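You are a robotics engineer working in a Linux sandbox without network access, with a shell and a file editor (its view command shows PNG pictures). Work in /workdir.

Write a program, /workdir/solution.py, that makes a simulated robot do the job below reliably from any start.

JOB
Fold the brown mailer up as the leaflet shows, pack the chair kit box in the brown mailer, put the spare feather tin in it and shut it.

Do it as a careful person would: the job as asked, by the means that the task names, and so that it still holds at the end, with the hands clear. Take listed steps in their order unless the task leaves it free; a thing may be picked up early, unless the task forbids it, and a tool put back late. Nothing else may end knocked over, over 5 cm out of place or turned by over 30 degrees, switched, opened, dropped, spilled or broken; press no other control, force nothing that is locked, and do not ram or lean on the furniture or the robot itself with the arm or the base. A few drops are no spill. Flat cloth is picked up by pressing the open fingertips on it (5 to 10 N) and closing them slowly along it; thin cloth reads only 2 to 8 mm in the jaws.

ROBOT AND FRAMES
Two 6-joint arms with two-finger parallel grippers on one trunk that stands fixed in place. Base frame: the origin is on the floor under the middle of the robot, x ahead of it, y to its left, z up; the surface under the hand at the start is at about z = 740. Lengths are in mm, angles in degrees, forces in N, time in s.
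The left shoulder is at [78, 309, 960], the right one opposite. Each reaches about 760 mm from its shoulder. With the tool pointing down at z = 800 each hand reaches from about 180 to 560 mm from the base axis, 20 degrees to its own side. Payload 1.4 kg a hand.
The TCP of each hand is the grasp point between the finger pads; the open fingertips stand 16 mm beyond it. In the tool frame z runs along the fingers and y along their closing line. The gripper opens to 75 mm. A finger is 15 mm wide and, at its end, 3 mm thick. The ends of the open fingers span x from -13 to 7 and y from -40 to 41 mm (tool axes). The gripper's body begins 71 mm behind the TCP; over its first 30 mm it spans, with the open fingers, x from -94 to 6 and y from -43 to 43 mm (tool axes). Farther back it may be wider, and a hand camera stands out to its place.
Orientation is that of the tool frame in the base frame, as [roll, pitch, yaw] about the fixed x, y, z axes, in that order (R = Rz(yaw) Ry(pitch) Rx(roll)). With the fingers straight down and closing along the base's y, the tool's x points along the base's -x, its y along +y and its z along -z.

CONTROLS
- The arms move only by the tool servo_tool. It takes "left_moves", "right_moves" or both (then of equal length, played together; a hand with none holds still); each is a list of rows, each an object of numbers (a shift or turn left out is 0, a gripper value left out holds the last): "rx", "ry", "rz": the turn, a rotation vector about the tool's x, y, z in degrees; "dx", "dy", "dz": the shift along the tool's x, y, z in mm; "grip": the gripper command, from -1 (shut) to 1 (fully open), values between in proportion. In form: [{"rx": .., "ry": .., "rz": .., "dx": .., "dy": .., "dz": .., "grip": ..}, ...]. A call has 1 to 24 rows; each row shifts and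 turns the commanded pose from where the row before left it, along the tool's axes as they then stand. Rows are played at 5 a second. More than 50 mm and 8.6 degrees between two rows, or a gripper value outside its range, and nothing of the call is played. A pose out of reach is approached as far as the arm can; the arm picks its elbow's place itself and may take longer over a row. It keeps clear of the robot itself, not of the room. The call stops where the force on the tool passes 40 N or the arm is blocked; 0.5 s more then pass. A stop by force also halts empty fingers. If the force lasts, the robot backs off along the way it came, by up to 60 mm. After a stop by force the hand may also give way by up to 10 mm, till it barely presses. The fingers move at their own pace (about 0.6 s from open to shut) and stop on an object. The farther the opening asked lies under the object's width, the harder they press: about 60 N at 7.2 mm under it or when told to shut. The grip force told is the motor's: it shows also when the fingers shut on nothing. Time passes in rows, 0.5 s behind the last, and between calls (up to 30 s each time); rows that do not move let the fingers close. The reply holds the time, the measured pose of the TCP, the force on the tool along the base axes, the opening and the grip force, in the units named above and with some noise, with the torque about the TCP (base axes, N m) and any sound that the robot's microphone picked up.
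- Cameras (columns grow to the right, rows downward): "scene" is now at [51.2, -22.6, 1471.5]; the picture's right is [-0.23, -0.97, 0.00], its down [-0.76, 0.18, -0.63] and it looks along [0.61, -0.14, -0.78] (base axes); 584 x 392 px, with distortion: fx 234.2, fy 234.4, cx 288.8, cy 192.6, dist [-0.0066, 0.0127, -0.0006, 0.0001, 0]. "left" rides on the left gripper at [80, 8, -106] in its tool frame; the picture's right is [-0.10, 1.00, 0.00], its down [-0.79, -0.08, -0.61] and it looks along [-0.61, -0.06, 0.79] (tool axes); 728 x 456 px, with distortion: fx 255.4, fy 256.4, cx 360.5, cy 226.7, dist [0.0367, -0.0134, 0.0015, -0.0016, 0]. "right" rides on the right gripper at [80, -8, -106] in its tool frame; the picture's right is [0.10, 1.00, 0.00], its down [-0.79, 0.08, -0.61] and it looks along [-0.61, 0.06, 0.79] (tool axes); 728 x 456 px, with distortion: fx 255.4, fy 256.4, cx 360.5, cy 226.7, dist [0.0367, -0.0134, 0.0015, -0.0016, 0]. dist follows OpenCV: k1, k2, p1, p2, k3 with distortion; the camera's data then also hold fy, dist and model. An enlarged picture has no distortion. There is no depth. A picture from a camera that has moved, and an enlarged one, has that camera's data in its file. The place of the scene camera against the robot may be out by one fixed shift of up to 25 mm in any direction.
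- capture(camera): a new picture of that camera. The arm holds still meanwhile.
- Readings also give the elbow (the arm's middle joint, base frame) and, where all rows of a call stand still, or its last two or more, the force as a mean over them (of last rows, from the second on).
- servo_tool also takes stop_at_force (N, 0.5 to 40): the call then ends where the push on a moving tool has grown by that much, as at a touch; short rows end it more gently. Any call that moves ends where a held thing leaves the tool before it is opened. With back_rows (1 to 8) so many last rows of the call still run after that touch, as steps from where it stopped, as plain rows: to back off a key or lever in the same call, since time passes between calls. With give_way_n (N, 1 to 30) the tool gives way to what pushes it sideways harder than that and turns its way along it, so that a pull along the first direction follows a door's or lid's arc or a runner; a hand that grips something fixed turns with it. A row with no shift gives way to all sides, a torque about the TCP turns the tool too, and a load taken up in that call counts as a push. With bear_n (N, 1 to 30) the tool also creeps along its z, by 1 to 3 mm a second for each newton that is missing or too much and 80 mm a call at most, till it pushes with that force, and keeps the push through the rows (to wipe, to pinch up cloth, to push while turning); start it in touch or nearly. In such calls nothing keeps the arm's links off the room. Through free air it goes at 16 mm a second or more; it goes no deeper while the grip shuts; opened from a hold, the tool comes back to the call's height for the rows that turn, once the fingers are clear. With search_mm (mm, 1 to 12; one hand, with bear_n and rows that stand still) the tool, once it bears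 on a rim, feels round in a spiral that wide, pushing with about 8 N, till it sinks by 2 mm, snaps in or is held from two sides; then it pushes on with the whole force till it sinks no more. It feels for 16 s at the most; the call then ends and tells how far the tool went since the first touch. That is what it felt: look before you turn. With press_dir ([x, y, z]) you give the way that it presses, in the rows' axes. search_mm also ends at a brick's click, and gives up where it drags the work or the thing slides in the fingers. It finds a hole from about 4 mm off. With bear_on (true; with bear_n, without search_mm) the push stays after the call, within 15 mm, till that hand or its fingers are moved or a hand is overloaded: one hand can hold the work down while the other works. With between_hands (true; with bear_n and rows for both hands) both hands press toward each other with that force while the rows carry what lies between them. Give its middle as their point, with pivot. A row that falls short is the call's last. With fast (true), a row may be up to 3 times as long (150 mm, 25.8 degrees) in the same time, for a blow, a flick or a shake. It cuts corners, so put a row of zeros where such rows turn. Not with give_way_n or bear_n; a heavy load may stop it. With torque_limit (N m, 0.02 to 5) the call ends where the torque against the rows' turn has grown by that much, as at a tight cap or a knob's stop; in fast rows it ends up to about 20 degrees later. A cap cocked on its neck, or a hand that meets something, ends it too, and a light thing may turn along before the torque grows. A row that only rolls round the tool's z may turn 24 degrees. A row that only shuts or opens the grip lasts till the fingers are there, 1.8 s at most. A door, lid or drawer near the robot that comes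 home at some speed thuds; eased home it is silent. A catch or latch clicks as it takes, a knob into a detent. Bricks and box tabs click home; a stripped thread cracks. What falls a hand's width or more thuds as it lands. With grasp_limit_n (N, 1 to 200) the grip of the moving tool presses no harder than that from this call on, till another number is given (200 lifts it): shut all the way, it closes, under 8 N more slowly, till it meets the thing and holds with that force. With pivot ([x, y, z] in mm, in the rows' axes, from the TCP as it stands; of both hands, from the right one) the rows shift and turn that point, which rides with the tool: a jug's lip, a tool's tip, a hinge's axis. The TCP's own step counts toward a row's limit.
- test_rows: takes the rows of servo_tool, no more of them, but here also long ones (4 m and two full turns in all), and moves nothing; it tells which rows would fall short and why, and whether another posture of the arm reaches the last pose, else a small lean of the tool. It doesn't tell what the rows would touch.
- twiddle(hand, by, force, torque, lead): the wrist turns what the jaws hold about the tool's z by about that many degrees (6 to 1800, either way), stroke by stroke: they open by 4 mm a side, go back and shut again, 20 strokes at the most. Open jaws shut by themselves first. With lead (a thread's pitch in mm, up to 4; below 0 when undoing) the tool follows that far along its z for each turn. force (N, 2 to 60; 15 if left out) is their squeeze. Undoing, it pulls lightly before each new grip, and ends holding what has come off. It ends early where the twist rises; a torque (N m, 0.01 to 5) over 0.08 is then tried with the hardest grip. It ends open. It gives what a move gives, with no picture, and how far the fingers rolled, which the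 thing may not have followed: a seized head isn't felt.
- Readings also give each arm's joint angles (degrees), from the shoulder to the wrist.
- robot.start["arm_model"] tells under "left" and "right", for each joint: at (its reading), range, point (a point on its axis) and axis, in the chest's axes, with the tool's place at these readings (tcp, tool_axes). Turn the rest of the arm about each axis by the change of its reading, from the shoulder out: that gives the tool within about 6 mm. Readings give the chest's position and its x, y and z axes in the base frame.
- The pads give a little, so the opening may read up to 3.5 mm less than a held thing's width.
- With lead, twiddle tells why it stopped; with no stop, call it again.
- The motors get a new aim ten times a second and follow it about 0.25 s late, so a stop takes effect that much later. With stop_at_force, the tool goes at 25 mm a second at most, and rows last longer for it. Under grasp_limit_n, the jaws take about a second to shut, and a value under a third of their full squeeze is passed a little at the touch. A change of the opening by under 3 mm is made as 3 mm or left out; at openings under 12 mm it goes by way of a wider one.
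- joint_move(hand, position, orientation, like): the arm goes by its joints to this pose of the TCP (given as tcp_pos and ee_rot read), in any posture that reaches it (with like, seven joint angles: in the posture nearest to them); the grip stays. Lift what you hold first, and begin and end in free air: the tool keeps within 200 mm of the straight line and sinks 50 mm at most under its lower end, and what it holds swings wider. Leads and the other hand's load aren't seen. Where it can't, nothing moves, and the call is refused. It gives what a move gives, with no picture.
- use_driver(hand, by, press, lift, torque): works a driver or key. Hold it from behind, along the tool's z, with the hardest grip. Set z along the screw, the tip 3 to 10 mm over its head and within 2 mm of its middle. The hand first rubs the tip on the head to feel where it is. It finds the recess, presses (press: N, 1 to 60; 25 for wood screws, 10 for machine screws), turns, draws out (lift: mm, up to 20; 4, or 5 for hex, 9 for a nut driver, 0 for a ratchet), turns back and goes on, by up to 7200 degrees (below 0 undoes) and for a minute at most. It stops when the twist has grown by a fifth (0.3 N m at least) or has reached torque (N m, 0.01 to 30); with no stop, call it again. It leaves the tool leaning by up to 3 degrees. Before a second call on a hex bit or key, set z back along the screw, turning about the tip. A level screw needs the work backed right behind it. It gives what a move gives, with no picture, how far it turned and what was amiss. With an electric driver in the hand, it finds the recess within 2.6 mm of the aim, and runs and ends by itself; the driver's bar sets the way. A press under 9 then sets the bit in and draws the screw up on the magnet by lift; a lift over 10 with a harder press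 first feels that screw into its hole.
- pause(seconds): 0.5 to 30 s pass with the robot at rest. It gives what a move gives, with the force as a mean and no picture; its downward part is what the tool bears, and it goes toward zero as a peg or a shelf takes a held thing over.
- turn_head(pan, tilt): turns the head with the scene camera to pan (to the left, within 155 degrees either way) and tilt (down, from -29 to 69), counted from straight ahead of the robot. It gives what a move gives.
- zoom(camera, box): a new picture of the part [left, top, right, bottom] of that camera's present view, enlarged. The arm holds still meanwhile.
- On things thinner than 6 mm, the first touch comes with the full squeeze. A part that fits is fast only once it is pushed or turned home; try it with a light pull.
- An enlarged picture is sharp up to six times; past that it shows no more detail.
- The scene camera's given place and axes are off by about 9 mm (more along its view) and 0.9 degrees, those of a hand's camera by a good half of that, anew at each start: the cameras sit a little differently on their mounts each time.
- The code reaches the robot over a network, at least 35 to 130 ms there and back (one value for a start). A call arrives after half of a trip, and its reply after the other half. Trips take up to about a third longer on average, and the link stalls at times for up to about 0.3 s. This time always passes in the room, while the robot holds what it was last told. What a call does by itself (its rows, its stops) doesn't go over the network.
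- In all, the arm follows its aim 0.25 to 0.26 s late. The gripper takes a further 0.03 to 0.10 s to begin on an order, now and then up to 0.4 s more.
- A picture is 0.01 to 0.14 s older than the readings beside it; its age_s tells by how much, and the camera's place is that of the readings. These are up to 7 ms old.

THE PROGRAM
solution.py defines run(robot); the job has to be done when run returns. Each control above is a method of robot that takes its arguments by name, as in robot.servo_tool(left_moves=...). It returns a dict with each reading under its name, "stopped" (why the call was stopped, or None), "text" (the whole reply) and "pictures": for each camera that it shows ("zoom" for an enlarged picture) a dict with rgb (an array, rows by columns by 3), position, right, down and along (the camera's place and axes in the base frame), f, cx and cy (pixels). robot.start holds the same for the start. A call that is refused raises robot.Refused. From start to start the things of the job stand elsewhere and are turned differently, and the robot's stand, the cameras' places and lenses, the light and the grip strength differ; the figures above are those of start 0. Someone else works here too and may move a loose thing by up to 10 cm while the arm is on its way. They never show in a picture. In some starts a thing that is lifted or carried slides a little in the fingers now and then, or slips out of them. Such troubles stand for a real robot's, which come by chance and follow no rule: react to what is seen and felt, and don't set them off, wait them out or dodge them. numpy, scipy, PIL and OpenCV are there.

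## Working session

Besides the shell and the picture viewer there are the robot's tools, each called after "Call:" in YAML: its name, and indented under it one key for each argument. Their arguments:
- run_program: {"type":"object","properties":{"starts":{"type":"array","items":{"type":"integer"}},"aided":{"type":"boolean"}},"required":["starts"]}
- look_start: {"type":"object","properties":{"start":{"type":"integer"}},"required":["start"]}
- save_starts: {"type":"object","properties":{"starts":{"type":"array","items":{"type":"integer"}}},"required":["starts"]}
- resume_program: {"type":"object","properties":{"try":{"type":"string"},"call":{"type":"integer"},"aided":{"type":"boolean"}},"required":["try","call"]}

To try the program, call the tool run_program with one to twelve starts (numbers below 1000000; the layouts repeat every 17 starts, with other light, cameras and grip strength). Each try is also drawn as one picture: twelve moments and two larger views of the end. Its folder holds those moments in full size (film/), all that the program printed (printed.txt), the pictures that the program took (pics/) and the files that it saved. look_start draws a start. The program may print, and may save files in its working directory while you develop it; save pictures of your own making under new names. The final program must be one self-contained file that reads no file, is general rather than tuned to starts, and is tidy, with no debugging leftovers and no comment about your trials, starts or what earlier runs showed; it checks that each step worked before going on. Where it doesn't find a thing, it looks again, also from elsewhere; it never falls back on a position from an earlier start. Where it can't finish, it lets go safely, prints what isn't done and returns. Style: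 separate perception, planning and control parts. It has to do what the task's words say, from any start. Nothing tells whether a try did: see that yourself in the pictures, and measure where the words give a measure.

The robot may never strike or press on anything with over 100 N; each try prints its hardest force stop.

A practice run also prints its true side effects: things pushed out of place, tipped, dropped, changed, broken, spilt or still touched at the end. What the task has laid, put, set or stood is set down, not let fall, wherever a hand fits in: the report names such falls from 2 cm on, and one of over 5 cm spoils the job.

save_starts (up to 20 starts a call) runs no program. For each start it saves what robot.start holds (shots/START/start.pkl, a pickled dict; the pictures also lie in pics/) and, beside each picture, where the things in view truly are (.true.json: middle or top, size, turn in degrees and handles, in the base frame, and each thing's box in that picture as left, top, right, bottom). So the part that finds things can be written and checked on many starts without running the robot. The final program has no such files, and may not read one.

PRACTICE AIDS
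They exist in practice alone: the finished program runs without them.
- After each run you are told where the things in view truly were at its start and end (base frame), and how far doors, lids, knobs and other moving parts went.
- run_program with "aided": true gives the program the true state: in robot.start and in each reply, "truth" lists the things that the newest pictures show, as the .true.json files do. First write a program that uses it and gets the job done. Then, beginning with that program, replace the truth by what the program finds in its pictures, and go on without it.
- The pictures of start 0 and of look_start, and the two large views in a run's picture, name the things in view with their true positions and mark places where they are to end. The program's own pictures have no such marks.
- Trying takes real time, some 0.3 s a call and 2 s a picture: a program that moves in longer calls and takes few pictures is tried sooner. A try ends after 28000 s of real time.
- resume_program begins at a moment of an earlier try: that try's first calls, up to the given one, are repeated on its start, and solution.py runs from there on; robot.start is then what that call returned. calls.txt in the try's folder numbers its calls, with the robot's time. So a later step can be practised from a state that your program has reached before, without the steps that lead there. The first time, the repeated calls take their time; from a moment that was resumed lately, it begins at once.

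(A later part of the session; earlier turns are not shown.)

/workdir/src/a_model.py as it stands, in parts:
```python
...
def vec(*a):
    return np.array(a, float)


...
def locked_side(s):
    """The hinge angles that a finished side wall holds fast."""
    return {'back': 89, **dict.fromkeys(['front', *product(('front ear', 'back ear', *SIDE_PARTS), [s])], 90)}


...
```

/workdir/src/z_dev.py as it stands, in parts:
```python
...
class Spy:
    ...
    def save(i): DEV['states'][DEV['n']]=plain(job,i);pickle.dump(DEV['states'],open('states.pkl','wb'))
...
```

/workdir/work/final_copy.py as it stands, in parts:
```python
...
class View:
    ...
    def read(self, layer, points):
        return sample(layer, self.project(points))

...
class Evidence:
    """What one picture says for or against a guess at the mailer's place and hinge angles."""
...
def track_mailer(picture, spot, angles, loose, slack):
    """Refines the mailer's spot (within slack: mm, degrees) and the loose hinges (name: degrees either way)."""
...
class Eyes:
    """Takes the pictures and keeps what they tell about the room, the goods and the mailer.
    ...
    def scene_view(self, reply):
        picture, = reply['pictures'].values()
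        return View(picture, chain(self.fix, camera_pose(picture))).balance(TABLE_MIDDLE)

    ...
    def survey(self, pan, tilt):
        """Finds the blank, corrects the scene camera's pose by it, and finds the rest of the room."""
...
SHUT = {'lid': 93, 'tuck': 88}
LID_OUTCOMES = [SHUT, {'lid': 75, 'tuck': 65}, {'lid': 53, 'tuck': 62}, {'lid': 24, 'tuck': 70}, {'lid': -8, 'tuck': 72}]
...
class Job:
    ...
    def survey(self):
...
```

```bash
cd /workdir; cat src/b_see.py
```

```text
# ======================================================================================
# Perception
# ======================================================================================

def camera_pose(picture):
    return np.array(picture['position'], float), Rotation.from_matrix(
        np.array([picture['right'], picture['down'], picture['along']], float).T).as_matrix()


class View:
    """A picture together with the pose of its camera in the world."""

    def __init__(self, picture, pose):
        self.picture, self.pose = picture, pose
        self.rgb = np.asarray(picture['rgb'], np.float32)[..., :3] + 4
        self.pale = np.log(cv2.GaussianBlur(self.rgb[..., 2], (0, 0), 0.7))

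    def project(self, points, pose=None):
        """Pixels of world points; those that the lens cannot show land far outside the picture."""
        p, R = pose or self.pose
        lens, local = self.picture, (points - p) @ R
        depth = np.maximum(local[..., 2], 1e-3)
        x, y = local[..., 0] / depth, local[..., 1] / depth
        k1, k2, p1, p2, k3 = lens.get('dist', [0] * 5)
        r2 = np.minimum(x * x + y * y, 3.3)
        scale = 1 + k1 * r2 + k2 * r2 ** 2 + k3 * r2 ** 3
        column = lens['cx'] + lens['f'] * (x * scale + 2 * p1 * x * y + p2 * (r2 + 2 * x * x))
        row = lens['cy'] + lens.get('fy', lens['f']) * (y * scale + 2 * p2 * x * y + p1 * (r2 + 2 * y * y))
        return np.clip(np.stack([column, row], -1), -5000, 5000)

    def read(self, layer, points):
        return sample(layer, self.project(points))

    def balance(self, table_points):
        """Takes the table's colour for neutral grey and derives the layers that the searches use."""
        colours = self.read(self.rgb, table_points).reshape(-1, 3)
        colours = colours[np.isfinite(colours[:, 0]) & (colours.mean(1) > 45)]
        if len(colours) < 20:
            raise Trouble('the picture shows too little of the table')
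        warmth = np.log(colours[:, 0] / colours[:, 2])
        colours = colours[warmth < np.percentile(warmth, 15) + 0.12]
        rgb = self.rgb / np.median(colours[colours.mean(1) >= np.percentile(colours.mean(1), 40)], 0)
        soft = np.log(cv2.GaussianBlur(rgb, (0, 0), 0.7))
        self.light, self.redness = rgb.mean(2), rgb[..., 0] - rgb[..., 2]
        self.brown = (soft[..., 0] - soft[..., 2]) / 0.6
        return self


def sample(layer, pixels):
    """Bilinear lookup that gives NaN outside the picture."""
    flat = np.asarray(pixels, np.float32).reshape(-1, 2)
    padded = np.vstack([flat, np.zeros((-len(flat) % 256, 2), np.float32)]).reshape(-1, 256, 2)
    values = cv2.remap(layer, padded, None, cv2.INTER_LINEAR, borderValue=(np.nan,) * 4)
    return values.reshape((-1,) + layer.shape[2:])[:len(flat)].reshape(pixels.shape[:-1] + layer.shape[2:])


def grid(xs, ys, z):
    return np.stack(np.broadcast_arrays(np.asarray(xs, float)[:, None], np.asarray(ys, float)[None], z), -1)


TABLE_MIDDLE = grid(np.arange(290, 620, 12), np.arange(-500, 400, 12), TABLE_Z)


def best_match(plan, xs, ys, pattern, yaws):
    """The spot (x, y, yaw) at which a pattern of (u, v) fits a plan view best, and its share of a full fit."""
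    cell, best = xs[1] - xs[0], (None, -np.inf)
    weights, reach = pattern
    n = int(reach / cell)
    offsets = grid(np.arange(-n, n + 1) * cell, np.arange(-n, n + 1) * cell, 0)
    plan = np.pad(np.nan_to_num(plan).astype(np.float32), n)
    for yaw in yaws:
        template = weights(offsets @ rot(Z, yaw)).astype(np.float32)
        fit = cv2.matchTemplate(plan, template, cv2.TM_CCORR) / np.abs(template).sum()
        i, j = np.unravel_index(fit.argmax(), fit.shape)
        if fit[i, j] > best[1]:
            best = vec(xs[i], ys[j], yaw), fit[i, j]
    return best


# ---------------------------------------------------------------- the flat blank

def blank_pattern():
    outside = outline_distances(BLANK_OUTLINE)
    inside = ndimage.distance_transform_edt(outside == 0)
    bands = ((inside > 0) & (inside < 26)) * 1.0 - ((outside > 0) & (outside < 22))
    return (lambda p: ndimage.map_coordinates(bands, [p[..., 1] + 300, p[..., 0] + 180], order=1)), 310


BLANK_PATTERN = blank_pattern()
BLANK_EDGE = edge_samples(BLANK_OUTLINE, 5, 9)


def spot_blank(view, near=None):
    """A rough spot of the flat blank: anywhere on the table, or near where it is expected."""
    xs, ys, yaws = np.arange(60, 860, 4.), np.arange(-760, 560, 4.), np.arange(-180, 180, 3)
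    if near is not None:
        xs, ys = near[0] + np.arange(-400, 400, 4.), near[1] + np.arange(-400, 400, 4.)
        yaws = near[2] + np.arange(-12, 13, 2)
    points = grid(xs, ys, TABLE_Z + CARD)
    plan = (np.clip(view.read(view.brown, points), 0, 1) * 2 - 1) * (view.read(view.light, points) > 0.35)
    return best_match(plan, xs, ys, BLANK_PATTERN, yaws)


def card_edges(view, pixels, across, reach):
    """Searches across an expected outline for the step from card to table, to a fraction of a pixel."""
    offsets, k = np.arange(-reach - 4, reach + 4.01, 0.5), 6
    lines = pixels[:, None] + across[:, None] * offsets[:, None]
    red, light = sample(view.redness, lines), sample(view.light, lines)
    share = red / (light + 0.05)
    plausible = (share[:, :-2 * k] > 0.25) & (np.abs(share[:, 2 * k:]) < 0.18) & (light[:, 2 * k:] > 0.5 * light[:, :-2 * k])
    step = np.nan_to_num(plausible * (red[:, k - 2:-k - 2] - red[:, k + 2:2 - k]) / (light[:, :-2 * k] + 0.05))
    line, at = np.arange(len(pixels)), np.argmax(step * (1 - 0.5 * np.abs(offsets[k:-k]) / (reach + 1)), 1)
    profile = red[line[:, None], at[:, None] + np.arange(2 * k + 1)]
    covered = np.clip((profile - profile[:, -1:]) / (profile[:, :1] - profile[:, -1:] + 1e-6), 0, 1).sum(1)
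    found = offsets[at] + 0.5 * (covered - 0.5)
    return (step[line, at] > 0.08) & np.isfinite(found), np.nan_to_num(found)


def nudged(pose, change):
    return pose[0] + change[:3], from_rvec(change[3:]) @ pose[1]


def camera_from_blank(view, spot):
    """The camera's pose given the blank's spot, and the weights of its six values (mm and degrees)."""
    points, normals = apply(on_table(spot), BLANK_EDGE[0] + CARD * Z), BLANK_EDGE[1] @ rot(Z, spot[2]).T
    pose = view.pose
    for reach in (18, 10, 6, 4, 3):
        pixels = view.project(points, pose)
        along = view.project(points + np.cross(Z, normals), pose) - pixels
        across = np.c_[-along[:, 1], along[:, 0]] / (norm(along)[:, None] + 1e-9)
        good, found = card_edges(view, pixels, across, reach)
        if good.sum() < 50:
            raise Trouble('too little of the blank is in view')
        seen = pixels + across * found[:, None]

        def misfit(change):
            return np.r_[((view.project(points[good], nudged(pose, change)) - seen[good]) * across[good]).sum(1),
                         change * 0.005 * reach]
        fit = least_squares(misfit, np.zeros(6), loss='cauchy', f_scale=max(0.5, reach / 6))
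        pose = nudged(pose, fit.x)
    if np.median(np.abs(fit.fun)) > 0.5:
        raise Trouble('the outline does not fit the picture')
    covariance = np.linalg.inv(fit.jac.T @ fit.jac) * 0.8 ** 2 + np.diag([0.35] * 3 + [0.1] * 3) ** 2
    return pose, np.linalg.cholesky(np.linalg.inv(covariance)).T


Sighting = namedtuple('Sighting', 'q mount pose weights')


def fit_calibration(hand, sightings):
    """The calibration that explains where the hand's camera was seen to be, and the misfit of each sighting."""
    q, mount = np.array([s.q for s in sightings]), sightings[0].mount
    p, R = (np.array([s.pose[i] for s in sightings]) for i in (0, 1))
    weights = np.array([s.weights for s in sightings])

    def model(x):
        return Calibration(hand, Calibration.USUAL + x.reshape(5, 6) * Calibration.SPREAD)

    def misfit(x):
        seen = model(x).camera(q, mount)
        return np.r_[turn(weights, np.c_[seen[0] - p, rvec(seen[1] @ tr(R))]).ravel(), x]
    fit = least_squares(misfit, least_squares(misfit, np.zeros(30)).x, loss='soft_l1', f_scale=2)
    return model(fit.x), np.sqrt(np.mean(fit.fun[:-30].reshape(-1, 6) ** 2, 1))


# ---------------------------------------------------------------- the leaflet, the table and the goods

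TABLE_SIZE = vec(540, 1100)
LEAFLET_UP = vec(sind(30), 0, cosd(30))


def leaflet_pattern():
    """Points on and around the leaflet, from the middle of its foot, and whether they are light or dark."""
    def printed(ups, lefts):
        return [up * LEAFLET_UP + left * Y for up in ups for left in lefts]
    light = printed([7, 95, 181, 266], np.arange(-200, 201, 25)) + printed(np.arange(20, 290, 20), [-204, -65, 68, 202]) \
        + printed([285], np.arange(-200, -40, 20))
    dark = printed([45, 60, 130, 150, 218, 236], [-148, -134, -120, -14, 0, 14, 120, 134, 148]) \
        + printed([24, 70], np.arange(-190, -75, 14)) + printed([32, 46, 60], [-192, -78]) \
        + [vec(-8, left, 0) for left in np.arange(-200, 201, 20)]
    return np.array(light + dark), np.r_[np.full(len(light), 1 / len(light)), np.full(len(dark), -1 / len(dark))]


def spot_leaflet(view):
    points, weights = leaflet_pattern()
    layer, best = np.log(cv2.GaussianBlur(view.light, (0, 0), 0.8)), vec(520, 250, 0)
    for reach, step in (((200, 230, 16), (8, 8, 4)), ((10, 10, 4), (2, 2, 1))):
        spots = best + mesh(*(np.arange(-r, r + 1, s) for r, s in zip(reach, step)))
        values = view.read(layer, apply(on_table(spots), points))
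        fit = np.nan_to_num((values @ weights) / (values.std(1) + 0.05))
        best = spots[fit.argmax()]
    return best, fit.max()


def spot_table(view, blank, leaflet):
    """The table top's corner that is nearest and farthest to the right; the table stands square to the robot."""
    xs, ys = np.arange(0, 1000, 5.), np.arange(-1000, 800, 5.)
    points = grid(xs, ys, TABLE_Z)
    grey = np.nan_to_num(np.sign(np.minimum(0.2 - np.abs(view.read(view.brown, points)), view.read(view.light, points) - 0.4)))
    behind = apply(inverse(on_table(leaflet)), points)
    grey[(behind[..., 0] > 0) & (behind[..., 1] > -230) | (points[..., 0] < 210)] = 0
    grey[card_gap(stacked(panel_poses({})), apply(inverse(on_table(blank)), points.reshape(-1, 3))).reshape(grey.shape) < 10] = 0
    fit = cv2.matchTemplate(grey.astype(np.float32), np.ones((TABLE_SIZE // 5).astype(int), np.float32), cv2.TM_CCORR)
    i, j = np.unravel_index(fit.argmax(), fit.shape)
    return vec(xs[i], ys[j])


SIZES = {'kit': KIT_SIZE, 'tin': TIN_SIZE}
LABELS = {'kit': edge_samples(mirrored([(-49, 19.5), (49, 19.5)]), 11),
          'tin': edge_samples([(20.5 * cosd(a), 20.5 * sind(a)) for a in range(0, 360, 18)], 11)}
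# The tin's metal rim may be darker or brighter than its label, so the step to the dark is at either edge of the rim.
RIMS = {'kit': (0,), 'tin': (0, 2.3)}


def spot_good(view, name, area, floor=0.0, ignore=None):
    """The spot of the kit box or the tin within an area (two corners), by the cream label on its top, and how well it fits."""
    (points, normals), yaws = LABELS[name], np.arange(-90, 90, 5) if name == 'kit' else np.zeros(1)
    for cell, gap in ((2.5, 3.5), (0.5, 1.5)):
        n, best = int(62 / cell), (-np.inf, None)
        xs, ys = (np.arange(low - n * cell, high + n * cell, cell) for low, high in zip(*area))
        places = grid(xs, ys, TABLE_Z + floor + SIZES[name][2])
        plan = np.where(ignore(places) if ignore else False, np.nan, view.read(view.pale, places))
        windows = np.lib.stride_tricks.sliding_window_view(plan, (len(xs) - 2 * n, len(ys) - 2 * n))
        for yaw in yaws:
            def ring(offset):
                rows, columns, _ = np.round((points + offset * normals) @ rot(Z, yaw).T / cell).astype(int).T + n
                return windows[rows, columns]
            contrast = np.nan_to_num(np.max([ring(rim - gap) - ring(rim + gap) for rim in RIMS[name]], 0))
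            fit = np.sort(np.tanh(contrast / 0.4), 0)[:len(points) * 2 // 3].mean(0)
            i, j = np.unravel_index(fit.argmax(), fit.shape)
            if fit[i, j] > best[0]:
                best = fit[i, j], vec(xs[n + i], ys[n + j], yaw)
        fit, spot = best
        area, yaws = (spot[:2] - 5, spot[:2] + 5), spot[2] + (np.arange(-5, 6) if name == 'kit' else np.zeros(1))
    return spot, fit


# ---------------------------------------------------------------- the mailer while it is folded

def card_samples():
    """Points on the rim of both faces of every panel: panel, place, outward normal and the crease they lie on."""
    names, rows = list(PANELS), []
    for index, (name, panel) in enumerate(PANELS.items()):
        for point, normal in zip(*edge_samples(panel.outline, 8, 5)):
            crease = -1
            for other, part in PANELS.items():
                if part.parent and name in (other, part.parent) and abs((point - part.hinge) @ np.cross(part.axis, Z)) < 0.2:
                    crease = names.index(other)
            rows += [(index, point + depth * Z, normal, crease) for depth in (0, CARD)]
    return [np.array(column) for column in zip(*rows)]


CARD_SAMPLES = card_samples()
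DIRECTIONS = 12


class Evidence:
    """What one picture says for or against a guess at the mailer's place and hinge angles."""

    def __init__(self, view, hiding, table_corner):
        height, width = view.light.shape
        self.view, self.clear = view, np.ones((height, width), np.float32)
        for points, radii in hiding:
            depths = (points - view.pose[0]) @ view.pose[1][:, 2]
            for pixel, depth, radius in zip(view.project(points), depths, radii):
                if depth > 45:
                    cv2.circle(self.clear, (int(pixel[0]), int(pixel[1])), int((radius + 9) * view.picture['f'] / depth), 0, -1)
        self.table = np.clip(1.5 - 3 * view.brown, 0, 1) * np.clip(view.light * 5 - 1.5, 0, 1)
        self.card = np.clip(3 * view.brown - 1, 0, 1)
        # The floor is as brown as the card, so only brown that lies over the table counts against an outline.
        top = view.project(mesh(*zip(table_corner + 10, table_corner + TABLE_SIZE - 10), [TABLE_Z])[[0, 1, 3, 2]])
        self.stray_card = self.card * cv2.fillPoly(np.zeros((height, width), np.uint8), [top.astype(np.int32)], 1)
        layers = cv2.GaussianBlur(np.dstack([np.log(view.light), 0.3 * view.brown]), (0, 0), 0.8)
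        dy, dx = np.gradient(layers, axis=(0, 1))
        pixels, ridges = np.float32(np.mgrid[:height, :width][::-1].transpose(1, 2, 0)), []
        for angle in np.arange(DIRECTIONS) * 180 / DIRECTIONS:
            c, s = np.float32(cosd(angle)), np.float32(sind(angle))
            across, along = norm(dx * c + dy * s), norm(dy * c - dx * s)
            beside = [cv2.remap(across, pixels + np.float32([k * c, k * s]), None, cv2.INTER_LINEAR) for k in (-1, 1)]
            ridges.append((across >= np.maximum(*beside)) * (along < 0.5 * across) * across ** 2 / (across ** 2 + 0.025 ** 2))
        self.ridges = {blur: np.array([np.minimum(cv2.GaussianBlur(r, (0, 0), blur) * 2.5 * blur, 1) for r in ridges])
                       for blur in (2.5, 1.1)}

    def rim(self, spot, angles):
        """The rim samples in the mailer's frame for a batch of guesses, and how each should look."""
        panel, local, outward, crease = CARD_SAMPLES
        count = max([np.size(a) for a in angles.values()] + [1])
        poses = panel_poses({name: np.broadcast_to(angles.get(name, 0), count) for name in PANELS})
        p = np.stack([np.broadcast_to(pose[0], (count, 3)) for pose in poses.values()], 1).astype(np.float32)
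        R = np.stack([np.broadcast_to(pose[1], (count, 3, 3)) for pose in poses.values()], 1).astype(np.float32)
        eye = apply(inverse(on_table(spot)), self.view.pose[0][None])[0].astype(np.float32)
        points, out = p[:, panel] + turn(R[:, panel], np.float32(local)), turn(R[:, panel], np.float32(outward))
        face = R[..., 2][:, panel] * np.float32(np.sign(local[:, 2:] - CARD / 2))
        face_seen, cut_seen = ((eye - points) * face).sum(-1) > 0, ((eye - points) * out).sum(-1) > 0
        bend = np.stack([np.broadcast_to(np.abs(angles.get(name, 0)), count) for name in PANELS], 1)[:, crease]
        weight = (face_seen | cut_seen) * np.where(crease < 0, 1, np.clip(bend / 40 - 0.4, 0, 1))
        own_eye = turn(tr(R), eye - p)[:, :, None]
        ray = (points[:, None] - p[:, :, None]) @ R - own_eye
        t = (CARD / 2 - own_eye[..., 2]) / (ray[..., 2] + 1e-6)
        miss = beside_outline(own_eye[..., :2] + t[..., None] * ray[..., :2])
        other = np.arange(len(PANELS))[:, None] != panel
        weight = weight * ~(other & (miss < 0.5) & (t > 0) & (t < 1)).any(1)
        backed = (other & (miss < 3.5) & (t > 0)).any(1) | (crease >= 0) & face_seen
        rim = face_seen != cut_seen
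        return points, np.cross(face, out), np.where(face_seen[..., None], out, face), weight, rim, backed

    def support(self, place, samples, blur):
        """How well the picture bears out these samples with the mailer at that pose, and the most that it could."""
        points, tangent, away, weight, rim, backed = samples
        pixels, along, outward = (self.view.project(apply(place, points + d)) for d in (0, tangent, away))
        along = along - pixels
        length = norm(along) + 1e-6
        across = np.stack([-along[..., 1], along[..., 0]], -1) / length[..., None]
        across = across * np.sign(((outward - pixels) * across).sum(-1))[..., None]
        direction = np.round(np.arctan2(across[..., 1], across[..., 0]) * DIRECTIONS / np.pi).astype(int) % DIRECTIONS
        ridges, height = self.ridges[blur], len(self.clear)
        edge = sample(ridges.reshape(-1, ridges.shape[2]), pixels + direction[..., None] * [0, height])
        inside, outside = (pixels + k * (blur + 1.4) * across for k in (-1, 1))
        table_out = sample(self.table, outside)
        outline = table_out * sample(self.card, inside) - 0.6 * sample(self.stray_card, outside)
        score = np.where(rim, 1, 0.4) * (edge - 0.3) - sample(self.table, inside) \
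            + np.where(rim & ~backed, outline, -0.5 * table_out * ~rim)
        weight = weight * sample(self.clear, pixels) * np.minimum(length / np.median(length), 1)
        return np.nansum(score * weight, -1), np.nansum((np.where(rim, 0.7, 0.28) + (rim & ~backed)) * weight, -1)


Track = namedtuple('Track', 'score fit spot angles')


def track_mailer(picture, spot, angles, loose, slack):
    """Refines the mailer's spot (within slack: mm, degrees) and the loose hinges (name: degrees either way)."""
    first_spot, first, angles = spot, dict(angles), dict(angles)

    def slide(reach, step, blur):
        spots = spot + mesh(*(np.arange(-np.ceil(r / s), np.ceil(r / s) + 1) * s for r, s in zip(reach, step)))
        samples = picture.rim(spot, angles)
        keep = np.flatnonzero(samples[3][0] > 0)[::min(1 + len(spots) // 700, 6)]
        samples = [a[0, keep] for a in samples]
        parts = np.array_split(spots, 1 + len(spots) // 500)
        score = np.concatenate([picture.support(on_table(part), samples, blur)[0] for part in parts])
        return spots[np.argmax(score - (((spots - first_spot) / [slack[0], slack[0], slack[1]]) ** 2).sum(1))]

    def unlikelihood(guess):
        return 3 * sum(((guess.get(name, 0) - first.get(name, 0)) / loose[name]) ** 2 for name in loose)

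    def swing(mix, offsets, blur):
        guesses = {name: angles.get(name, 0) + mix.get(name, 0) * offsets for name in PANELS}
        score = picture.support(on_table(spot), picture.rim(spot, guesses), blur)[0] - unlikelihood(guesses)
        best = np.argmax(np.where(np.minimum(guesses['front'], guesses['back']) < -3, -np.inf, score))
        angles.update({name: guesses[name][best] for name in mix})

    mixes = [{name: 1} for name in PANELS if name in loose]
    mixes += [mix for mix in ({'back': 1, 'lid': -1.4}, {'back': 1, 'lid': -1}, {'lid': 1, 'tuck': -1}) if set(mix) <= set(loose)]
    coarse = np.clip(slack[0] / 12, 3, 11)
    spot = slide((slack[0], slack[0], slack[1]), (coarse, coarse, coarse / 2), 2.5)
    for blur, share in ((2.5, 1), (2.5, 0.5), (1.1, 0.8), (1.1, 0)):
        for mix in mixes:
            name = next(iter(mix))
            step = {'back': 0.4, 'lid': 0.5}.get(name, 1) * blur * len(mix)
            n = max(4, int(loose[name] * share / step))
            swing(mix, np.arange(-n, n + 1) * step, blur)
        spot = slide(vec(2, 2, 1) * (blur - 0.3), vec(1, 1, 0.4) * (blur - 0.3), blur)
    (score,), (most,) = picture.support(on_table(spot), picture.rim(spot, angles), 1.1)
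    return Track(score - unlikelihood(angles), score / (most + 20), spot, angles)
```

```bash
cd /workdir/work; cat > endz.py <<'E'
import sys,glob,re
from PIL import Image, ImageDraw
run=sys.argv[1];ds=sorted(glob.glob('/workdir/runs/%s_start*'%run));W,H=438,294
o=Image.new('RGB',(W*4,H*((len(ds)+3)//4)))
for i,d in enumerate(ds):
    fs=sorted(glob.glob(d+'/pics/*zoom.png'),key=lambda f:int(re.search(r'(\d+)_zoom',f).group(1)))
    im=Image.open(fs[-1]).convert('RGB').resize((W,H));ImageDraw.Draw(im).text((4,4),d.split('_')[-1]+' '+fs[-1].split('/')[-1],fill=(255,0,0));o.paste(im,(W*(i%4),H*(i//4)))
o.save('m1.png')
E
python endz.py 130; for s in 172 174 175 178 179; do tail -42 ../runs/130_start$s/calls.txt | awk '{printf "%s:%s ",$1,substr($4,1,4)}'; echo; done
```

```text
377:zoom 378:serv 379:serv 380:serv 381:paus 382:serv 383:serv 384:zoom 385:capt 386:zoom 387:capt 388:zoom 389:zoom 390:capt 391:zoom 392:capt 393:zoom 394:zoom 395:capt 396:zoom 397:capt 398:zoom 399:zoom 400:capt 401:zoom 402:capt 403:zoom 404:zoom 405:capt 406:zoom 407:capt 408:zoom 409:zoom 410:capt 411:zoom 412:capt 413:zoom 414:zoom 415:capt 416:zoom 417:capt 418:zoom 
336:serv 337:serv 338:serv 339:paus 340:serv 341:join 342:serv 343:zoom 344:capt 345:zoom 346:capt 347:zoom 348:zoom 349:capt 350:zoom 351:capt 352:zoom 353:zoom 354:capt 355:zoom 356:capt 357:zoom 358:zoom 359:capt 360:zoom 361:capt 362:zoom 363:zoom 364:capt 365:zoom 366:capt 367:zoom 368:zoom 369:capt 370:zoom 371:capt 372:zoom 373:zoom 374:capt 375:zoom 376:capt 377:zoom 
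354:serv 355:serv 356:serv 357:paus 358:serv 359:join 360:serv 361:zoom 362:capt 363:zoom 364:capt 365:zoom 366:zoom 367:capt 368:zoom 369:capt 370:zoom 371:zoom 372:capt 373:zoom 374:capt 375:zoom 376:zoom 377:capt 378:zoom 379:capt 380:zoom 381:zoom 382:capt 383:zoom 384:capt 385:zoom 386:zoom 387:capt 388:zoom 389:capt 390:zoom 391:zoom 392:capt 393:zoom 394:capt 395:zoom 
347:zoom 348:serv 349:serv 350:serv 351:paus 352:serv 353:serv 354:zoom 355:capt 356:zoom 357:capt 358:zoom 359:zoom 360:capt 361:zoom 362:capt 363:zoom 364:zoom 365:capt 366:zoom 367:capt 368:zoom 369:zoom 370:capt 371:zoom 372:capt 373:zoom 374:zoom 375:capt 376:zoom 377:capt 378:zoom 379:zoom 380:capt 381:zoom 382:capt 383:zoom 384:zoom 385:capt 386:zoom 387:capt 388:zoom 
360:zoom 361:serv 362:serv 363:serv 364:paus 365:serv 366:serv 367:zoom 368:capt 369:zoom 370:capt 371:zoom 372:zoom 373:capt 374:zoom 375:capt 376:zoom 377:zoom 378:capt 379:zoom 380:capt 381:zoom 382:zoom 383:capt 384:zoom 385:capt 386:zoom 387:zoom 388:capt 389:zoom 390:capt 391:zoom 392:zoom 393:capt 394:zoom 395:capt 396:zoom 397:zoom 398:capt 399:zoom 400:capt 401:zoom 
```

View /workdir/work/m1.png

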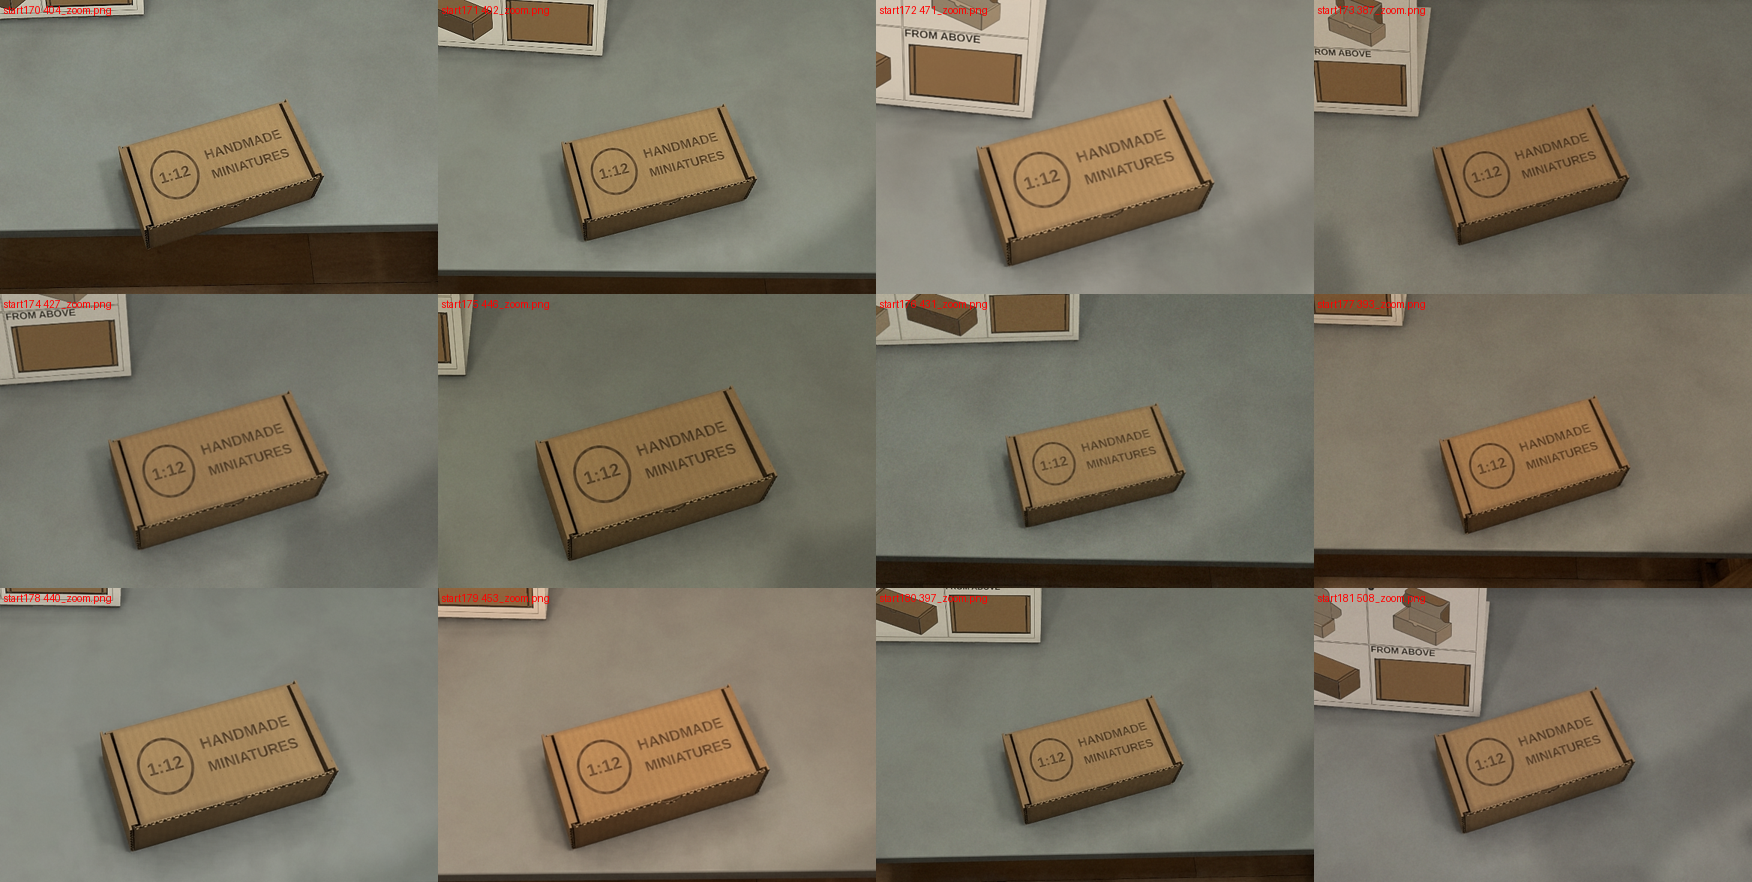

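```bash
cd /workdir/work; cat lk.py | cut -c1-220; ls ../runs/130_start172/pics | head -24 | paste -sd' '; cat ../runs/130_start172/pics/471_zoom.json; echo; ls ../runs/130_start172/pics | grep png | tail -42 | paste -sd' '; for s in 148 150 151 153 154 155 157 158 159 161 163 164; do grep look ../runs/129_start$s/dev.txt | tail -1 | cut -c1-150; done
```

```text
exec(open('/workdir/work/load.py').read())
def looks(run):
    out=[]
    for f in sorted(glob.glob('/workdir/runs/%s*/looks.pkl'%run)):
        h=open(f,'rb')
        while True:
            try: d=pickle.load(h)
            except EOFError: break
            if d['picture'] is not None: out.append(dict(d,tracks=[],run=f.split('/')[-2]))
            out[-1]['tracks'].append((d['args'],d['got']))
    return out
def evid(d): return Evidence(View(d['picture'],d['pose']).balance(TABLE_MIDDLE),d['arms'],state(d['run'])[0]['room'][0])
def fmt(A,T={}): return ' '.join('%s%.0f'%(short(n)[:3],a)+('(%.0f)'%T[n] if n in T and abs(T[n]-a)>2.5 else '') for n,a in A.items() if abs(a)>2 or abs(T.get(n,0))>2)
def score(ev,spot,A):
    (s,),(w,)=ev.support(on_table(spot),ev.rim(spot,A),1.1);return '%.0f/%.0f=%.2f'%(s,w,s/(w+20))
000_left.json 000_left.png 000_right.json 000_right.png 000_scene.json 000_scene.png 007_scene.json 007_scene.png 008_zoom.json 008_zoom.png 009_zoom.json 009_zoom.png 013_left.json 013_left.png 015_left.json 015_left.png 018_left.json 018_left.png 020_left.json 020_left.png 022_left.json 022_left.png 025_left.json 025_left.png
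{"position": [39.4, 0.2, 1456.8], "right": [0.0015, -1.0, 0.0], "down": [-0.8665, -0.0013, -0.4992], "along": [0.4992, 0.0008, -0.8665], "f": 1008.6, "cx": 213.6, "cy": 160.3, "age_s": 0.037}
408_zoom.png 411_zoom.png 415_zoom.png 421_zoom.png 426_zoom.png 427_zoom.png 429_zoom.png 437_zoom.png 438_scene.png 439_zoom.png 440_scene.png 441_zoom.png 442_zoom.png 443_scene.png 444_zoom.png 445_scene.png 446_zoom.png 447_zoom.png 448_scene.png 449_zoom.png 450_scene.png 451_zoom.png 452_zoom.png 453_scene.png 454_zoom.png 455_scene.png 456_zoom.png 457_zoom.png 458_scene.png 459_zoom.png 460_scene.png 461_zoom.png 462_zoom.png 463_scene.png 464_zoom.png 465_scene.png 466_zoom.png 467_zoom.png 468_scene.png 469_zoom.png 470_scene.png 471_zoom.png
 look 373 0.31:103/0.24:77/0.12:30/0.05:14/0.04:-5 [351 -70 17] e[-1.2 -0.9 0.1] fr90? ba89? li88? tu88? lfe90? lbe90? lo90? lt90? li90? lw101? rfe90 
 look 329 0.29:95/0.24:74/0.06:18/0.07:15/-0.08:-37/0.38:120/0.30:101/0.23:73/0.08:21/0.03:9/0.02:-12 [352 -69 17] e[-1.6 -0.8 0.2] fr90? ba89? li88? 
 look 418 0.25:81/0.17:51/0.11:27/0.05:15/-0.14:-48/0.46:148/0.23:74/0.16:48/0.08:22/0.06:16/-0.13:-48/0.47:149/0.23:73/0.16:48/0.07:19/0.05:15/-0.14:
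 look 354 0.30:97/0.27:84/0.08:19/0.08:13/-0.09:-38/0.43:136/0.29:93/0.27:84/0.15:37/0.07:17/0.00:-17/0.44:140/0.29:98/0.27:82/0.10:28/0.08:12/0.03:-8
 look 378 0.26:85/0.20:60/0.06:16/0.05:12/-0.09:-40/0.37:117/0.25:82/0.18:56/0.05:11/0.04:9/-0.11:-45/0.38:120/0.26:84/0.20:60/0.08:22/0.07:8/-0.10:-4
 look 386 0.28:93/0.22:70/0.06:12/0.01:1/-0.10:-43/0.39:125/0.26:85/0.21:66/0.03:8/0.00:-0/-0.12:-48/0.40:126/0.26:84/0.21:66/0.03:8/0.00:1/-0.11:-43 
 look 338 0.26:85/0.19:58/0.06:15/0.04:12/-0.10:-41/0.36:114/0.25:79/0.19:57/0.06:12/0.05:10/-0.10:-42/0.36:115/0.25:81/0.19:59/0.07:15/-0.02:-5/-0.11
 look 381 0.26:87/0.20:60/0.07:16/0.02:3/-0.11:-45/0.29:95/0.26:83/0.19:59/0.03:7/0.02:2/-0.10:-41/0.34:110/0.27:90/0.20:61/0.07:14/0.05:3/-0.10:-42 [
 look 393 0.23:73/0.20:63/0.04:10/0.03:10/-0.10:-43/0.39:128/0.25:82/0.22:68/0.01:3/0.03:-1/-0.09:-40/0.38:126/0.25:83/0.22:70/0.01:4/0.03:4/-0.09:-40
 look 348 0.32:109/0.24:72/0.15:38/0.08:23/-0.08:-37 [354 -67 18] e[0.4 -1.7 -0.2] fr90? ba89? li88? tu88? lfe90? lbe90? lo90? lt90? li90? lw102? rfe9
 look 370 0.29:92/0.23:71/0.11:31/0.10:25/-0.09:-41/0.39:124/0.30:98/0.23:71/0.11:32/0.05:13/-0.10:-42/0.37:118/0.30:100/0.23:70/0.10:24/0.11:28/-0.08
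 look 410 0.26:86/0.19:58/0.07:14/0.10:16/-0.09:-40/0.36:114/0.26:85/0.20:61/0.04:10/0.02:6/-0.08:-36/0.38:122/0.27:89/0.20:60/0.10:27/0.05:13/0.02:-1
```

```bash
cd /workdir/work; cat load.py | cut -c1-260; cat ../src/a_model.py | sed -n '/The mailer/,$p' | head -5; grep -n "^def \|^class \|^[A-Z_]* = " ../src/a_model.py | cut -c1-140 | sed -n 1,100p
```

```text
import sys,pickle,glob,time,warnings,json
warnings.simplefilter('ignore')
for f in sorted(glob.glob('/workdir/src/[a-e]_*.py')): exec(compile(open(f).read(),f,'exec'))
np.set_printoptions(precision=1,suppress=True,linewidth=190)
def saveims(ims,cols=3,name='/workdir/work/m1.png'):
    h=max(i.shape[0] for i in ims);w=max(i.shape[1] for i in ims)
    ims=[np.pad(np.clip(np.nan_to_num(i),0,255).astype(np.uint8),((0,h-i.shape[0]),(0,w-i.shape[1]),(0,0))) for i in ims];ims+=[ims[0]*0]*(-len(ims)%cols)
    cv2.imwrite(name,np.vstack([np.hstack(ims[i:i+cols]) for i in range(0,len(ims),cols)])[...,::-1])
def pname(n):
    w=n.replace('brown mailer','').split();s={'left':1,'right':-1}.get(w[0]);r=' '.join(w[1:] if s else w)
    r={'front wall':'front','back wall':'back','tuck flap':'tuck','outer wall':'outer','wall top':'top','inner wall':'inner','lid wing':'wing'}.get(r,r)
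    return (r,s) if s else r
def tangles(truth): return {pname(t['name']):t['now'] for t in truth if 'now' in t}
def short(n): return n if isinstance(n,str) else 'rl'[n[1]>0]+''.join(w[0] for w in n[0].split())
def overlay(ev,spot,angles):
    im=ev.view.rgb*(.6+.4*ev.clear[...,None]);s=ev.rim(spot,angles);px=ev.view.project(apply(on_table(spot),s[0][0]))
    for p,w,r,b in zip(px,s[3][0],s[4][0],s[5][0]):
        if w>0 and r and ev.view.shows(p): im[int(round(p[1])),int(round(p[0]))]=(0,255,255) if b else (255,0,0)
    return im
def state(run,call=None):
    S=pickle.load(open(glob.glob('/workdir/runs/%s*/states.pkl'%run)[0],'rb'));S=S[call or max(S)]
    cal={h:Calibration(h,v) if v is not None else Calibration(h) for h,v in S['cal'].items()};room=Room(*S['room'][:2]);room.goods=S['room'][2]
    return S,Planner(cal,room)
The mailer's frame lies under the middle of its base: u (x) runs towards the lid, v (y) to the left.
"""
import re
from collections import Counter, namedtuple
from contextlib import suppress
25:WORLD = np.zeros(3), np.eye(3)
26:TABLE_Z = 740.0
27:SIDE = {'left': 1, 'right': -1}
28:OTHER = {'left': 'right', 'right': 'left'}
31:class Trouble(Exception):
35:class TooNear(Trouble):
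39:class NoWay(Trouble):
43:def vec(*a):
47:def sind(a):
51:def cosd(a):
55:def norm(v):
59:def wrap(a, period=360):
63:def rot(axis, deg):
70:def from_rvec(v):
74:def rvec(R):
78:def turn(R, v):
82:def tr(R):
86:def chain(a, b):
90:def inverse(a):
94:def apply(pose, points):
98:def on_table(spot):
104:def apart(a, b):
109:def mesh(*axes):
113:def between(a, b, t):
117:def steps_needed(a, b, step, degrees):
121:def box_gap(points, half):
127:def tool(azimuth, tilt, roll=0):
134:TIP = vec(0.5, 0, 16)
135:JOINT_RANGE = np.array([[-148, 173], [-88, 118], [26, 168], [-88, 88], [2, 178], [-118, 118]], float)
136:JOINT_STIFFNESS = vec(85, 70, 75, 18, 19, 20)
137:FLANGE = vec(44, 0, 166.3)
138:TOOL_AXES = np.array([[0, 0, 1], [0, 1, 0], [-1, 0, 0]], float)
139:PLATE = mesh(range(60, 161, 20), range(-420, 421, 20), [856])
144:def shoulder(hand):
148:def forward(hand, q):
165:def solve(hand, pose):
184:def joint_margin(q):
188:def levers(posture, point):
193:def gravity_torque(posture):
202:def pressing(hand, q, contact, force):
208:class Calibration:
244:def skin(corners, step):
256:FINGER_SECTIONS = [(16, -5, 2.5), (-11, -26, 7), (-32, -46, 15), (-43, -66, 19), (-49, -93, 22), (-65, -93, 25)]
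257:FINGER_CORNERS = np.array([[(x, y, z) for x in (back, 6) for y in (0, thick)] for z, back, thick in FINGER_SECTIONS], float)
258:BODY_CORNERS = np.array([(x, y, z) for x in (-94, 6) for y in (-43, 43) for z in (-65, -101)], float)
259:SKINS = {True: (np.vstack([skin(FINGER_CORNERS[i:i + 2].reshape(-1, 3), step) for i, step in enumerate((6, 8, 12, 14, 14))]),
262:LINK_RADII = np.r_[[9] * 5, 21, [35] * 3, [39] * 3, [36] * 3, [38] * 8]
263:ARM_BALLS = 17
266:def link_balls(hand, posture):
277:def arm_shape(hand, posture, width, fine=False):
285:def plate_gap(points):
289:def trunk_gap(hand, q, width):
300:CARD = 3.0
301:WALL = 65.0
305:def mirrored(half):
309:def cut_panels():
333:def outline_distances(outline):
340:PANELS = cut_panels()
341:PANEL_DISTANCE = np.array([outline_distances(panel.outline) for panel in PANELS.values()])
342:HALF_OUTLINE = [(-105.7, 0), (-107.1, 5.4), (-111, 9.4), (-116.4, 10.9), (-116.4, 100), (-114.5, 100), (-113, 121.7),
347:BLANK_OUTLINE = np.array(mirrored(HALF_OUTLINE)[:-1])
349:SIDE_PARTS = 'outer', 'top', 'inner'
352:def locked_side(s):
357:def is_locked(angles, s):
361:def settled(angles):
366:def springy(angles, reach):
379:def panel_poses(angles):
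389:def on_panel(angles, name, u, v, depth=1.5):
395:def stacked(poses):
399:def beside_outline(local):
406:def card_gap(stack, points):
412:def edge_samples(outline, step, shortest=0):
427:CARD_RIMS = {name: np.vstack([edge_samples(panel.outline, 30, 30)[0].reshape(-1, 3), np.pad(panel.outline, ((0, 0), (0, 1)))])
431:def card_points(angles):
```

```bash
cd /workdir/work; sed -n 296,432p ../src/a_model.py; cat > endlook.py <<'E'
exec(open('lk.py').read())
def pic(f):
    d=json.load(open(f[:-4]+'.json'));d['rgb']=cv2.imread(f)[...,::-1].copy();return d
class Fake:
    def __init__(s,files): s.files=list(files);s.start=None
    def turn_head(s,**k): pass
    def capture(s,**k): return dict(pictures=dict(a=pic(s.files.pop(0))))
    zoom=capture
def ends(run):
    for d in sorted(glob.glob('/workdir/runs/%s*'%run)):
        fs=sorted(f for f in glob.glob(d+'/pics/*.png') if re.search('scene|zoom',f))[1:]
        e=Eyes.__new__(Eyes);e.robot=Fake(fs);e.packed={};e.angles={};e.survey(0,0)
        yield d.split('/')[-1],e,fs
SH={'front':90,'back':89,**locked_side(1),**locked_side(-1),('wing',1):101,('wing',-1):101}
E
cat > t1.py <<'E'
exec(open('endlook.py').read())
out=[]
for name,e,fs in ends('130'):
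    calls=[l.split()[-1] for l in open('/workdir/runs/%s/calls.txt'%name)]
    k=0
    while calls[-1-k] in('zoom','capture'): k+=1
    v=e.scene_view(dict(pictures=dict(a=pic(fs[-k]))));ev=Evidence(v,[],e.room.table)
    t=track_mailer(ev,vec(357,-68,17),{**SH,**SHUT},{},(30,8))
    ts=[track_mailer(ev,t.spot,{**SH,**g},{'lid':15},(12,4)) for g in LID_OUTCOMES]
    print(name,k,t.spot,'%.2f'%t.fit,['%.2f:%.0f li%.0f'%(x.fit,x.score,x.angles['lid']) for x in ts],flush=True)
    out.append((name,v.picture,v.pose,e.room.table,t.spot))
pickle.dump(out,open('ends130.pkl','wb'))
E
timeout 500 python t1.py
```

```text
# ---------------------------------------------------------------- the mailer

CARD = 3.0
WALL = 65.0
Panel = namedtuple('Panel', 'outline parent hinge axis')


def mirrored(half):
    return half + [(u, -v) for u, v in half[::-1]]


def cut_panels():
    """The panels of the flat blank. Those of the two sides are named (part, +1) and (part, -1)."""
    def strip(u, v0, v1):
        return [(-u, v0), (u, v0), (u, v1), (-u, v1)]
    panels = {
        'base': Panel(strip(51.5, -103.3, 103.3), None, None, None),
        'front': Panel(mirrored([(-116.4, 100), (-51.5, 100)]), 'base', vec(-51.5, 0, 1.5), Y),
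        'back': Panel(mirrored([(51.5, 100), (116.5, 100)]), 'base', vec(51.5, 0, 1.5), -Y),
        'lid': Panel(mirrored([(116.5, 92.3), (216.3, 92.3)]), 'back', vec(116.5, 0, 1.5), -Y),
        'tuck': Panel(mirrored([(216.3, 87.2), (251.8, 87.2), (260.8, 85.4), (268.5, 80.4), (273.5, 72.8), (275.3, 63.9)]),
                      'lid', vec(216.3, 0, 1.5), -Y)}
    ear = [(54.9, 100), (114.5, 100), (113, 121.7), (98.3, 146.8), (59.1, 146.8), (54.9, 141)]
    inner = [(-48.5, 175.2), (48.5, 175.2), (45.7, 237.2), (10, 237.2), (8.2, 240.5), (-8.2, 240.5), (-10, 237.2), (-45.7, 237.2)]
    wing = [(120.4, 92.3), (120.4, 100), (124.7, 110.6), (130.4, 119.5), (137.6, 128.1), (147.8, 137.4), (161.7, 147.7),
            (190.1, 147.7), (209.4, 92.3)]
    for s in (1, -1):
        for name, outline, parent, hinge in (
                ('front ear', [(-u, v) for u, v in ear], 'front', 100), ('back ear', ear, 'back', 100),
                ('outer', strip(52.8, 103.3, 168.4), 'base', 103.3), ('top', strip(48.5, 168.4, 175.2), ('outer', s), 168.4),
                ('inner', inner, ('top', s), 175.2), ('wing', wing, 'lid', 92.3)):
            panels[name, s] = Panel([(u, s * v) for u, v in outline], parent, vec(0, s * hinge, 1.5), s * X)
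    return panels


def outline_distances(outline):
    """Distance from a panel's outline on a 1 mm grid over the blank, zero inside."""
    outside = np.ones((600, 520), np.uint8)
    cv2.fillPoly(outside, [np.round((np.array(outline) + [180, 300]) * 16).astype(np.int32)], 0, shift=4)
    return ndimage.distance_transform_edt(outside).astype(np.float32)


PANELS = cut_panels()
PANEL_DISTANCE = np.array([outline_distances(panel.outline) for panel in PANELS.values()])
HALF_OUTLINE = [(-105.7, 0), (-107.1, 5.4), (-111, 9.4), (-116.4, 10.9), (-116.4, 100), (-114.5, 100), (-113, 121.7),
                (-98.3, 146.8), (-59.1, 146.8), (-52.8, 146.8), (-52.8, 168.4), (-48.5, 168.4), (-45.7, 237.2), (-10, 237.2),
                (-8.2, 240.5), (8.2, 240.5), (10, 237.2), (45.7, 237.2), (48.5, 168.4), (52.8, 168.4), (52.8, 146.8),
                (59.1, 146.8), (98.3, 146.8), (113, 121.7), (114.5, 100)] \
    + PANELS['wing', 1].outline[1:] + [(216.3, 92.3)] + PANELS['tuck'].outline[:6]
BLANK_OUTLINE = np.array(mirrored(HALF_OUTLINE)[:-1])
KIT_SIZE, TIN_SIZE = vec(105, 46, 22), vec(45, 45, 19)
SIDE_PARTS = 'outer', 'top', 'inner'


def locked_side(s):
    """The hinge angles that a finished side wall holds fast."""
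    return {'back': 89, **dict.fromkeys(['front', *product(('front ear', 'back ear', *SIDE_PARTS), [s])], 90)}


def is_locked(angles, s):
    return angles.get(('outer', s), 0) > 82 and angles.get(('top', s), 0) + angles.get(('inner', s), 0) > 160


def settled(angles):
    """Hinge angles as seen, put right where a finished side wall leaves them no play."""
    return {**angles, **{name: angle for s in (1, -1) if is_locked(angles, s) for name, angle in locked_side(s).items()}}


def springy(angles, reach):
    """The hinges that a touch may have moved, each with this reach."""
    if angles.get('back', 0) < 3:
        return {'front': reach}
    open_sides = [s for s in (1, -1) if not is_locked(angles, s)]
    names = [*product(('front ear', 'back ear'), open_sides)] + ['front', 'back'] * (len(open_sides) == 2)
    names += [(part, s) for s in open_sides for part in SIDE_PARTS if angles.get(('outer', s), 0) > 15]
    creased = angles.get('tuck', 0) > 10 or abs(angles.get('lid', 0)) > 8
    wings = {('wing', s): reach if angles.get(('wing', s), 0) < 90 else reach / 3 for s in (1, -1)}
    lid = dict.fromkeys(('lid', 'tuck'), reach if creased else reach / 5)
    return {**wings, **dict.fromkeys(names, reach), **lid}


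def panel_poses(angles):
    """Where each panel is in the mailer's frame, given the hinge angles (0 if not given)."""
    poses = {'base': (np.zeros(3), np.eye(3))}
    for name, panel in PANELS.items():
        if panel.parent:
            R = rot(panel.axis, angles.get(name, 0))
            poses[name] = chain(poses[panel.parent], (panel.hinge - R @ panel.hinge, R))
    return poses


def on_panel(angles, name, u, v, depth=1.5):
    """A point of the blank when folded (depth 0 is the outer face), and the way its inner face looks."""
    p, R = panel_poses(angles)[name]
    return p + R @ [u, v, depth], R[:, 2]


def stacked(poses):
    return np.array([p for p, R in poses.values()]), np.array([R for p, R in poses.values()])


def beside_outline(local):
    """For points given in each panel's own frame: how far they lie outside its outline."""
    rows = np.clip(local[..., 1] + 300.5, 0, 599).astype(int)
    columns = np.clip(local[..., 0] + 180.5, 0, 519).astype(int)
    return PANEL_DISTANCE[np.arange(len(PANELS))[:, None], rows, columns]


def card_gap(stack, points):
    """Distance of points in the mailer's frame from the nearest card."""
    local = (points - stack[0][:, None]) @ stack[1]
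    return np.hypot(beside_outline(local), local[..., 2] - CARD / 2).min(0) - CARD / 2


def edge_samples(outline, step, shortest=0):
    """Points along an outline, and the outward normals there."""
    outline = np.array(outline, float)
    ahead = np.roll(outline, -1, 0)
    sense = np.sign(np.sum(outline[:, 0] * ahead[:, 1] - outline[:, 1] * ahead[:, 0]))
    points, normals = [], []
    for a, b in zip(outline, ahead):
        length = norm(b - a)
        if length > shortest:
            n = max(1, int(length / step))
            points += [[*(a + (b - a) * (k + 0.5) / n), 0] for k in range(n)]
            normals += [vec(b[1] - a[1], a[0] - b[0], 0) * sense / length] * n
    return np.array(points), np.array(normals)


CARD_RIMS = {name: np.vstack([edge_samples(panel.outline, 30, 30)[0].reshape(-1, 3), np.pad(panel.outline, ((0, 0), (0, 1)))])
             for name, panel in PANELS.items()}


def card_points(angles):
    return np.vstack([apply(pose, CARD_RIMS[name]) for name, pose in panel_poses(angles).items()])
130_start170 5 [369.8 -55.2  17.9] 0.27 ['0.27:87 li94', '0.26:80 li88', '0.08:24 li44', '0.08:19 li42', '-0.08:-38 li24']
130_start171 5 [363.  -70.2  15.2] 0.24 ['0.25:81 li88', '0.18:52 li96', '0.05:15 li44', '0.05:13 li41', '-0.11:-44 li24']
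130_start172 35 [382.4 -63.4  17.6] 0.09 ['0.10:31 li94', '0.12:35 li94', '-0.10:-33 li46', '-0.09:-27 li33', '-0.15:-57 li26']
130_start173 5 [370.4 -71.   16.7] 0.24 ['0.24:81 li90', '0.20:62 li90', '0.06:15 li58', '-0.02:-6 li31', '-0.09:-40 li24']
130_start174 35 [356.4 -57.6  17. ] 0.11 ['0.11:36 li95', '0.10:31 li88', '-0.08:-24 li44', '-0.06:-19 li32', '-0.15:-57 li24']
130_start175 35 [355.6 -80.   17.3] 0.12 ['0.13:41 li95', '0.10:30 li90', '-0.09:-29 li44', '-0.08:-25 li31', '-0.12:-49 li24']
130_start176 5 [358.6 -68.   14.3] 0.21 ['0.24:78 li88', '0.19:58 li88', '0.09:22 li58', '0.01:3 li29', '-0.11:-46 li24']
130_start177 5 [343.4 -66.4  17.6] 0.22 ['0.24:77 li88', '0.17:51 li88', '0.01:3 li55', '0.00:-0 li30', '-0.12:-46 li23']
130_start178 35 [353.2 -72.6  16.4] 0.17 ['0.17:53 li94', '0.13:36 li93', '-0.03:-10 li43', '-0.03:-13 li43', '-0.15:-54 li23']
130_start179 35 [363.8 -52.2  17.6] 0.10 ['0.10:33 li94', '0.11:32 li88', '-0.10:-30 li44', '-0.08:-23 li32', '-0.16:-59 li24']
130_start180 3 [360.  -55.2  16.1] 0.29 ['0.29:94 li90', '0.21:64 li90', '0.19:49 li57', '0.14:29 li54', '0.08:4 li28']
130_start181 5 [344.2 -68.8  17.9] 0.21 ['0.22:70 li90', '0.16:47 li90', '0.03:7 li43', '0.03:3 li43', '-0.10:-41 li23']
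```

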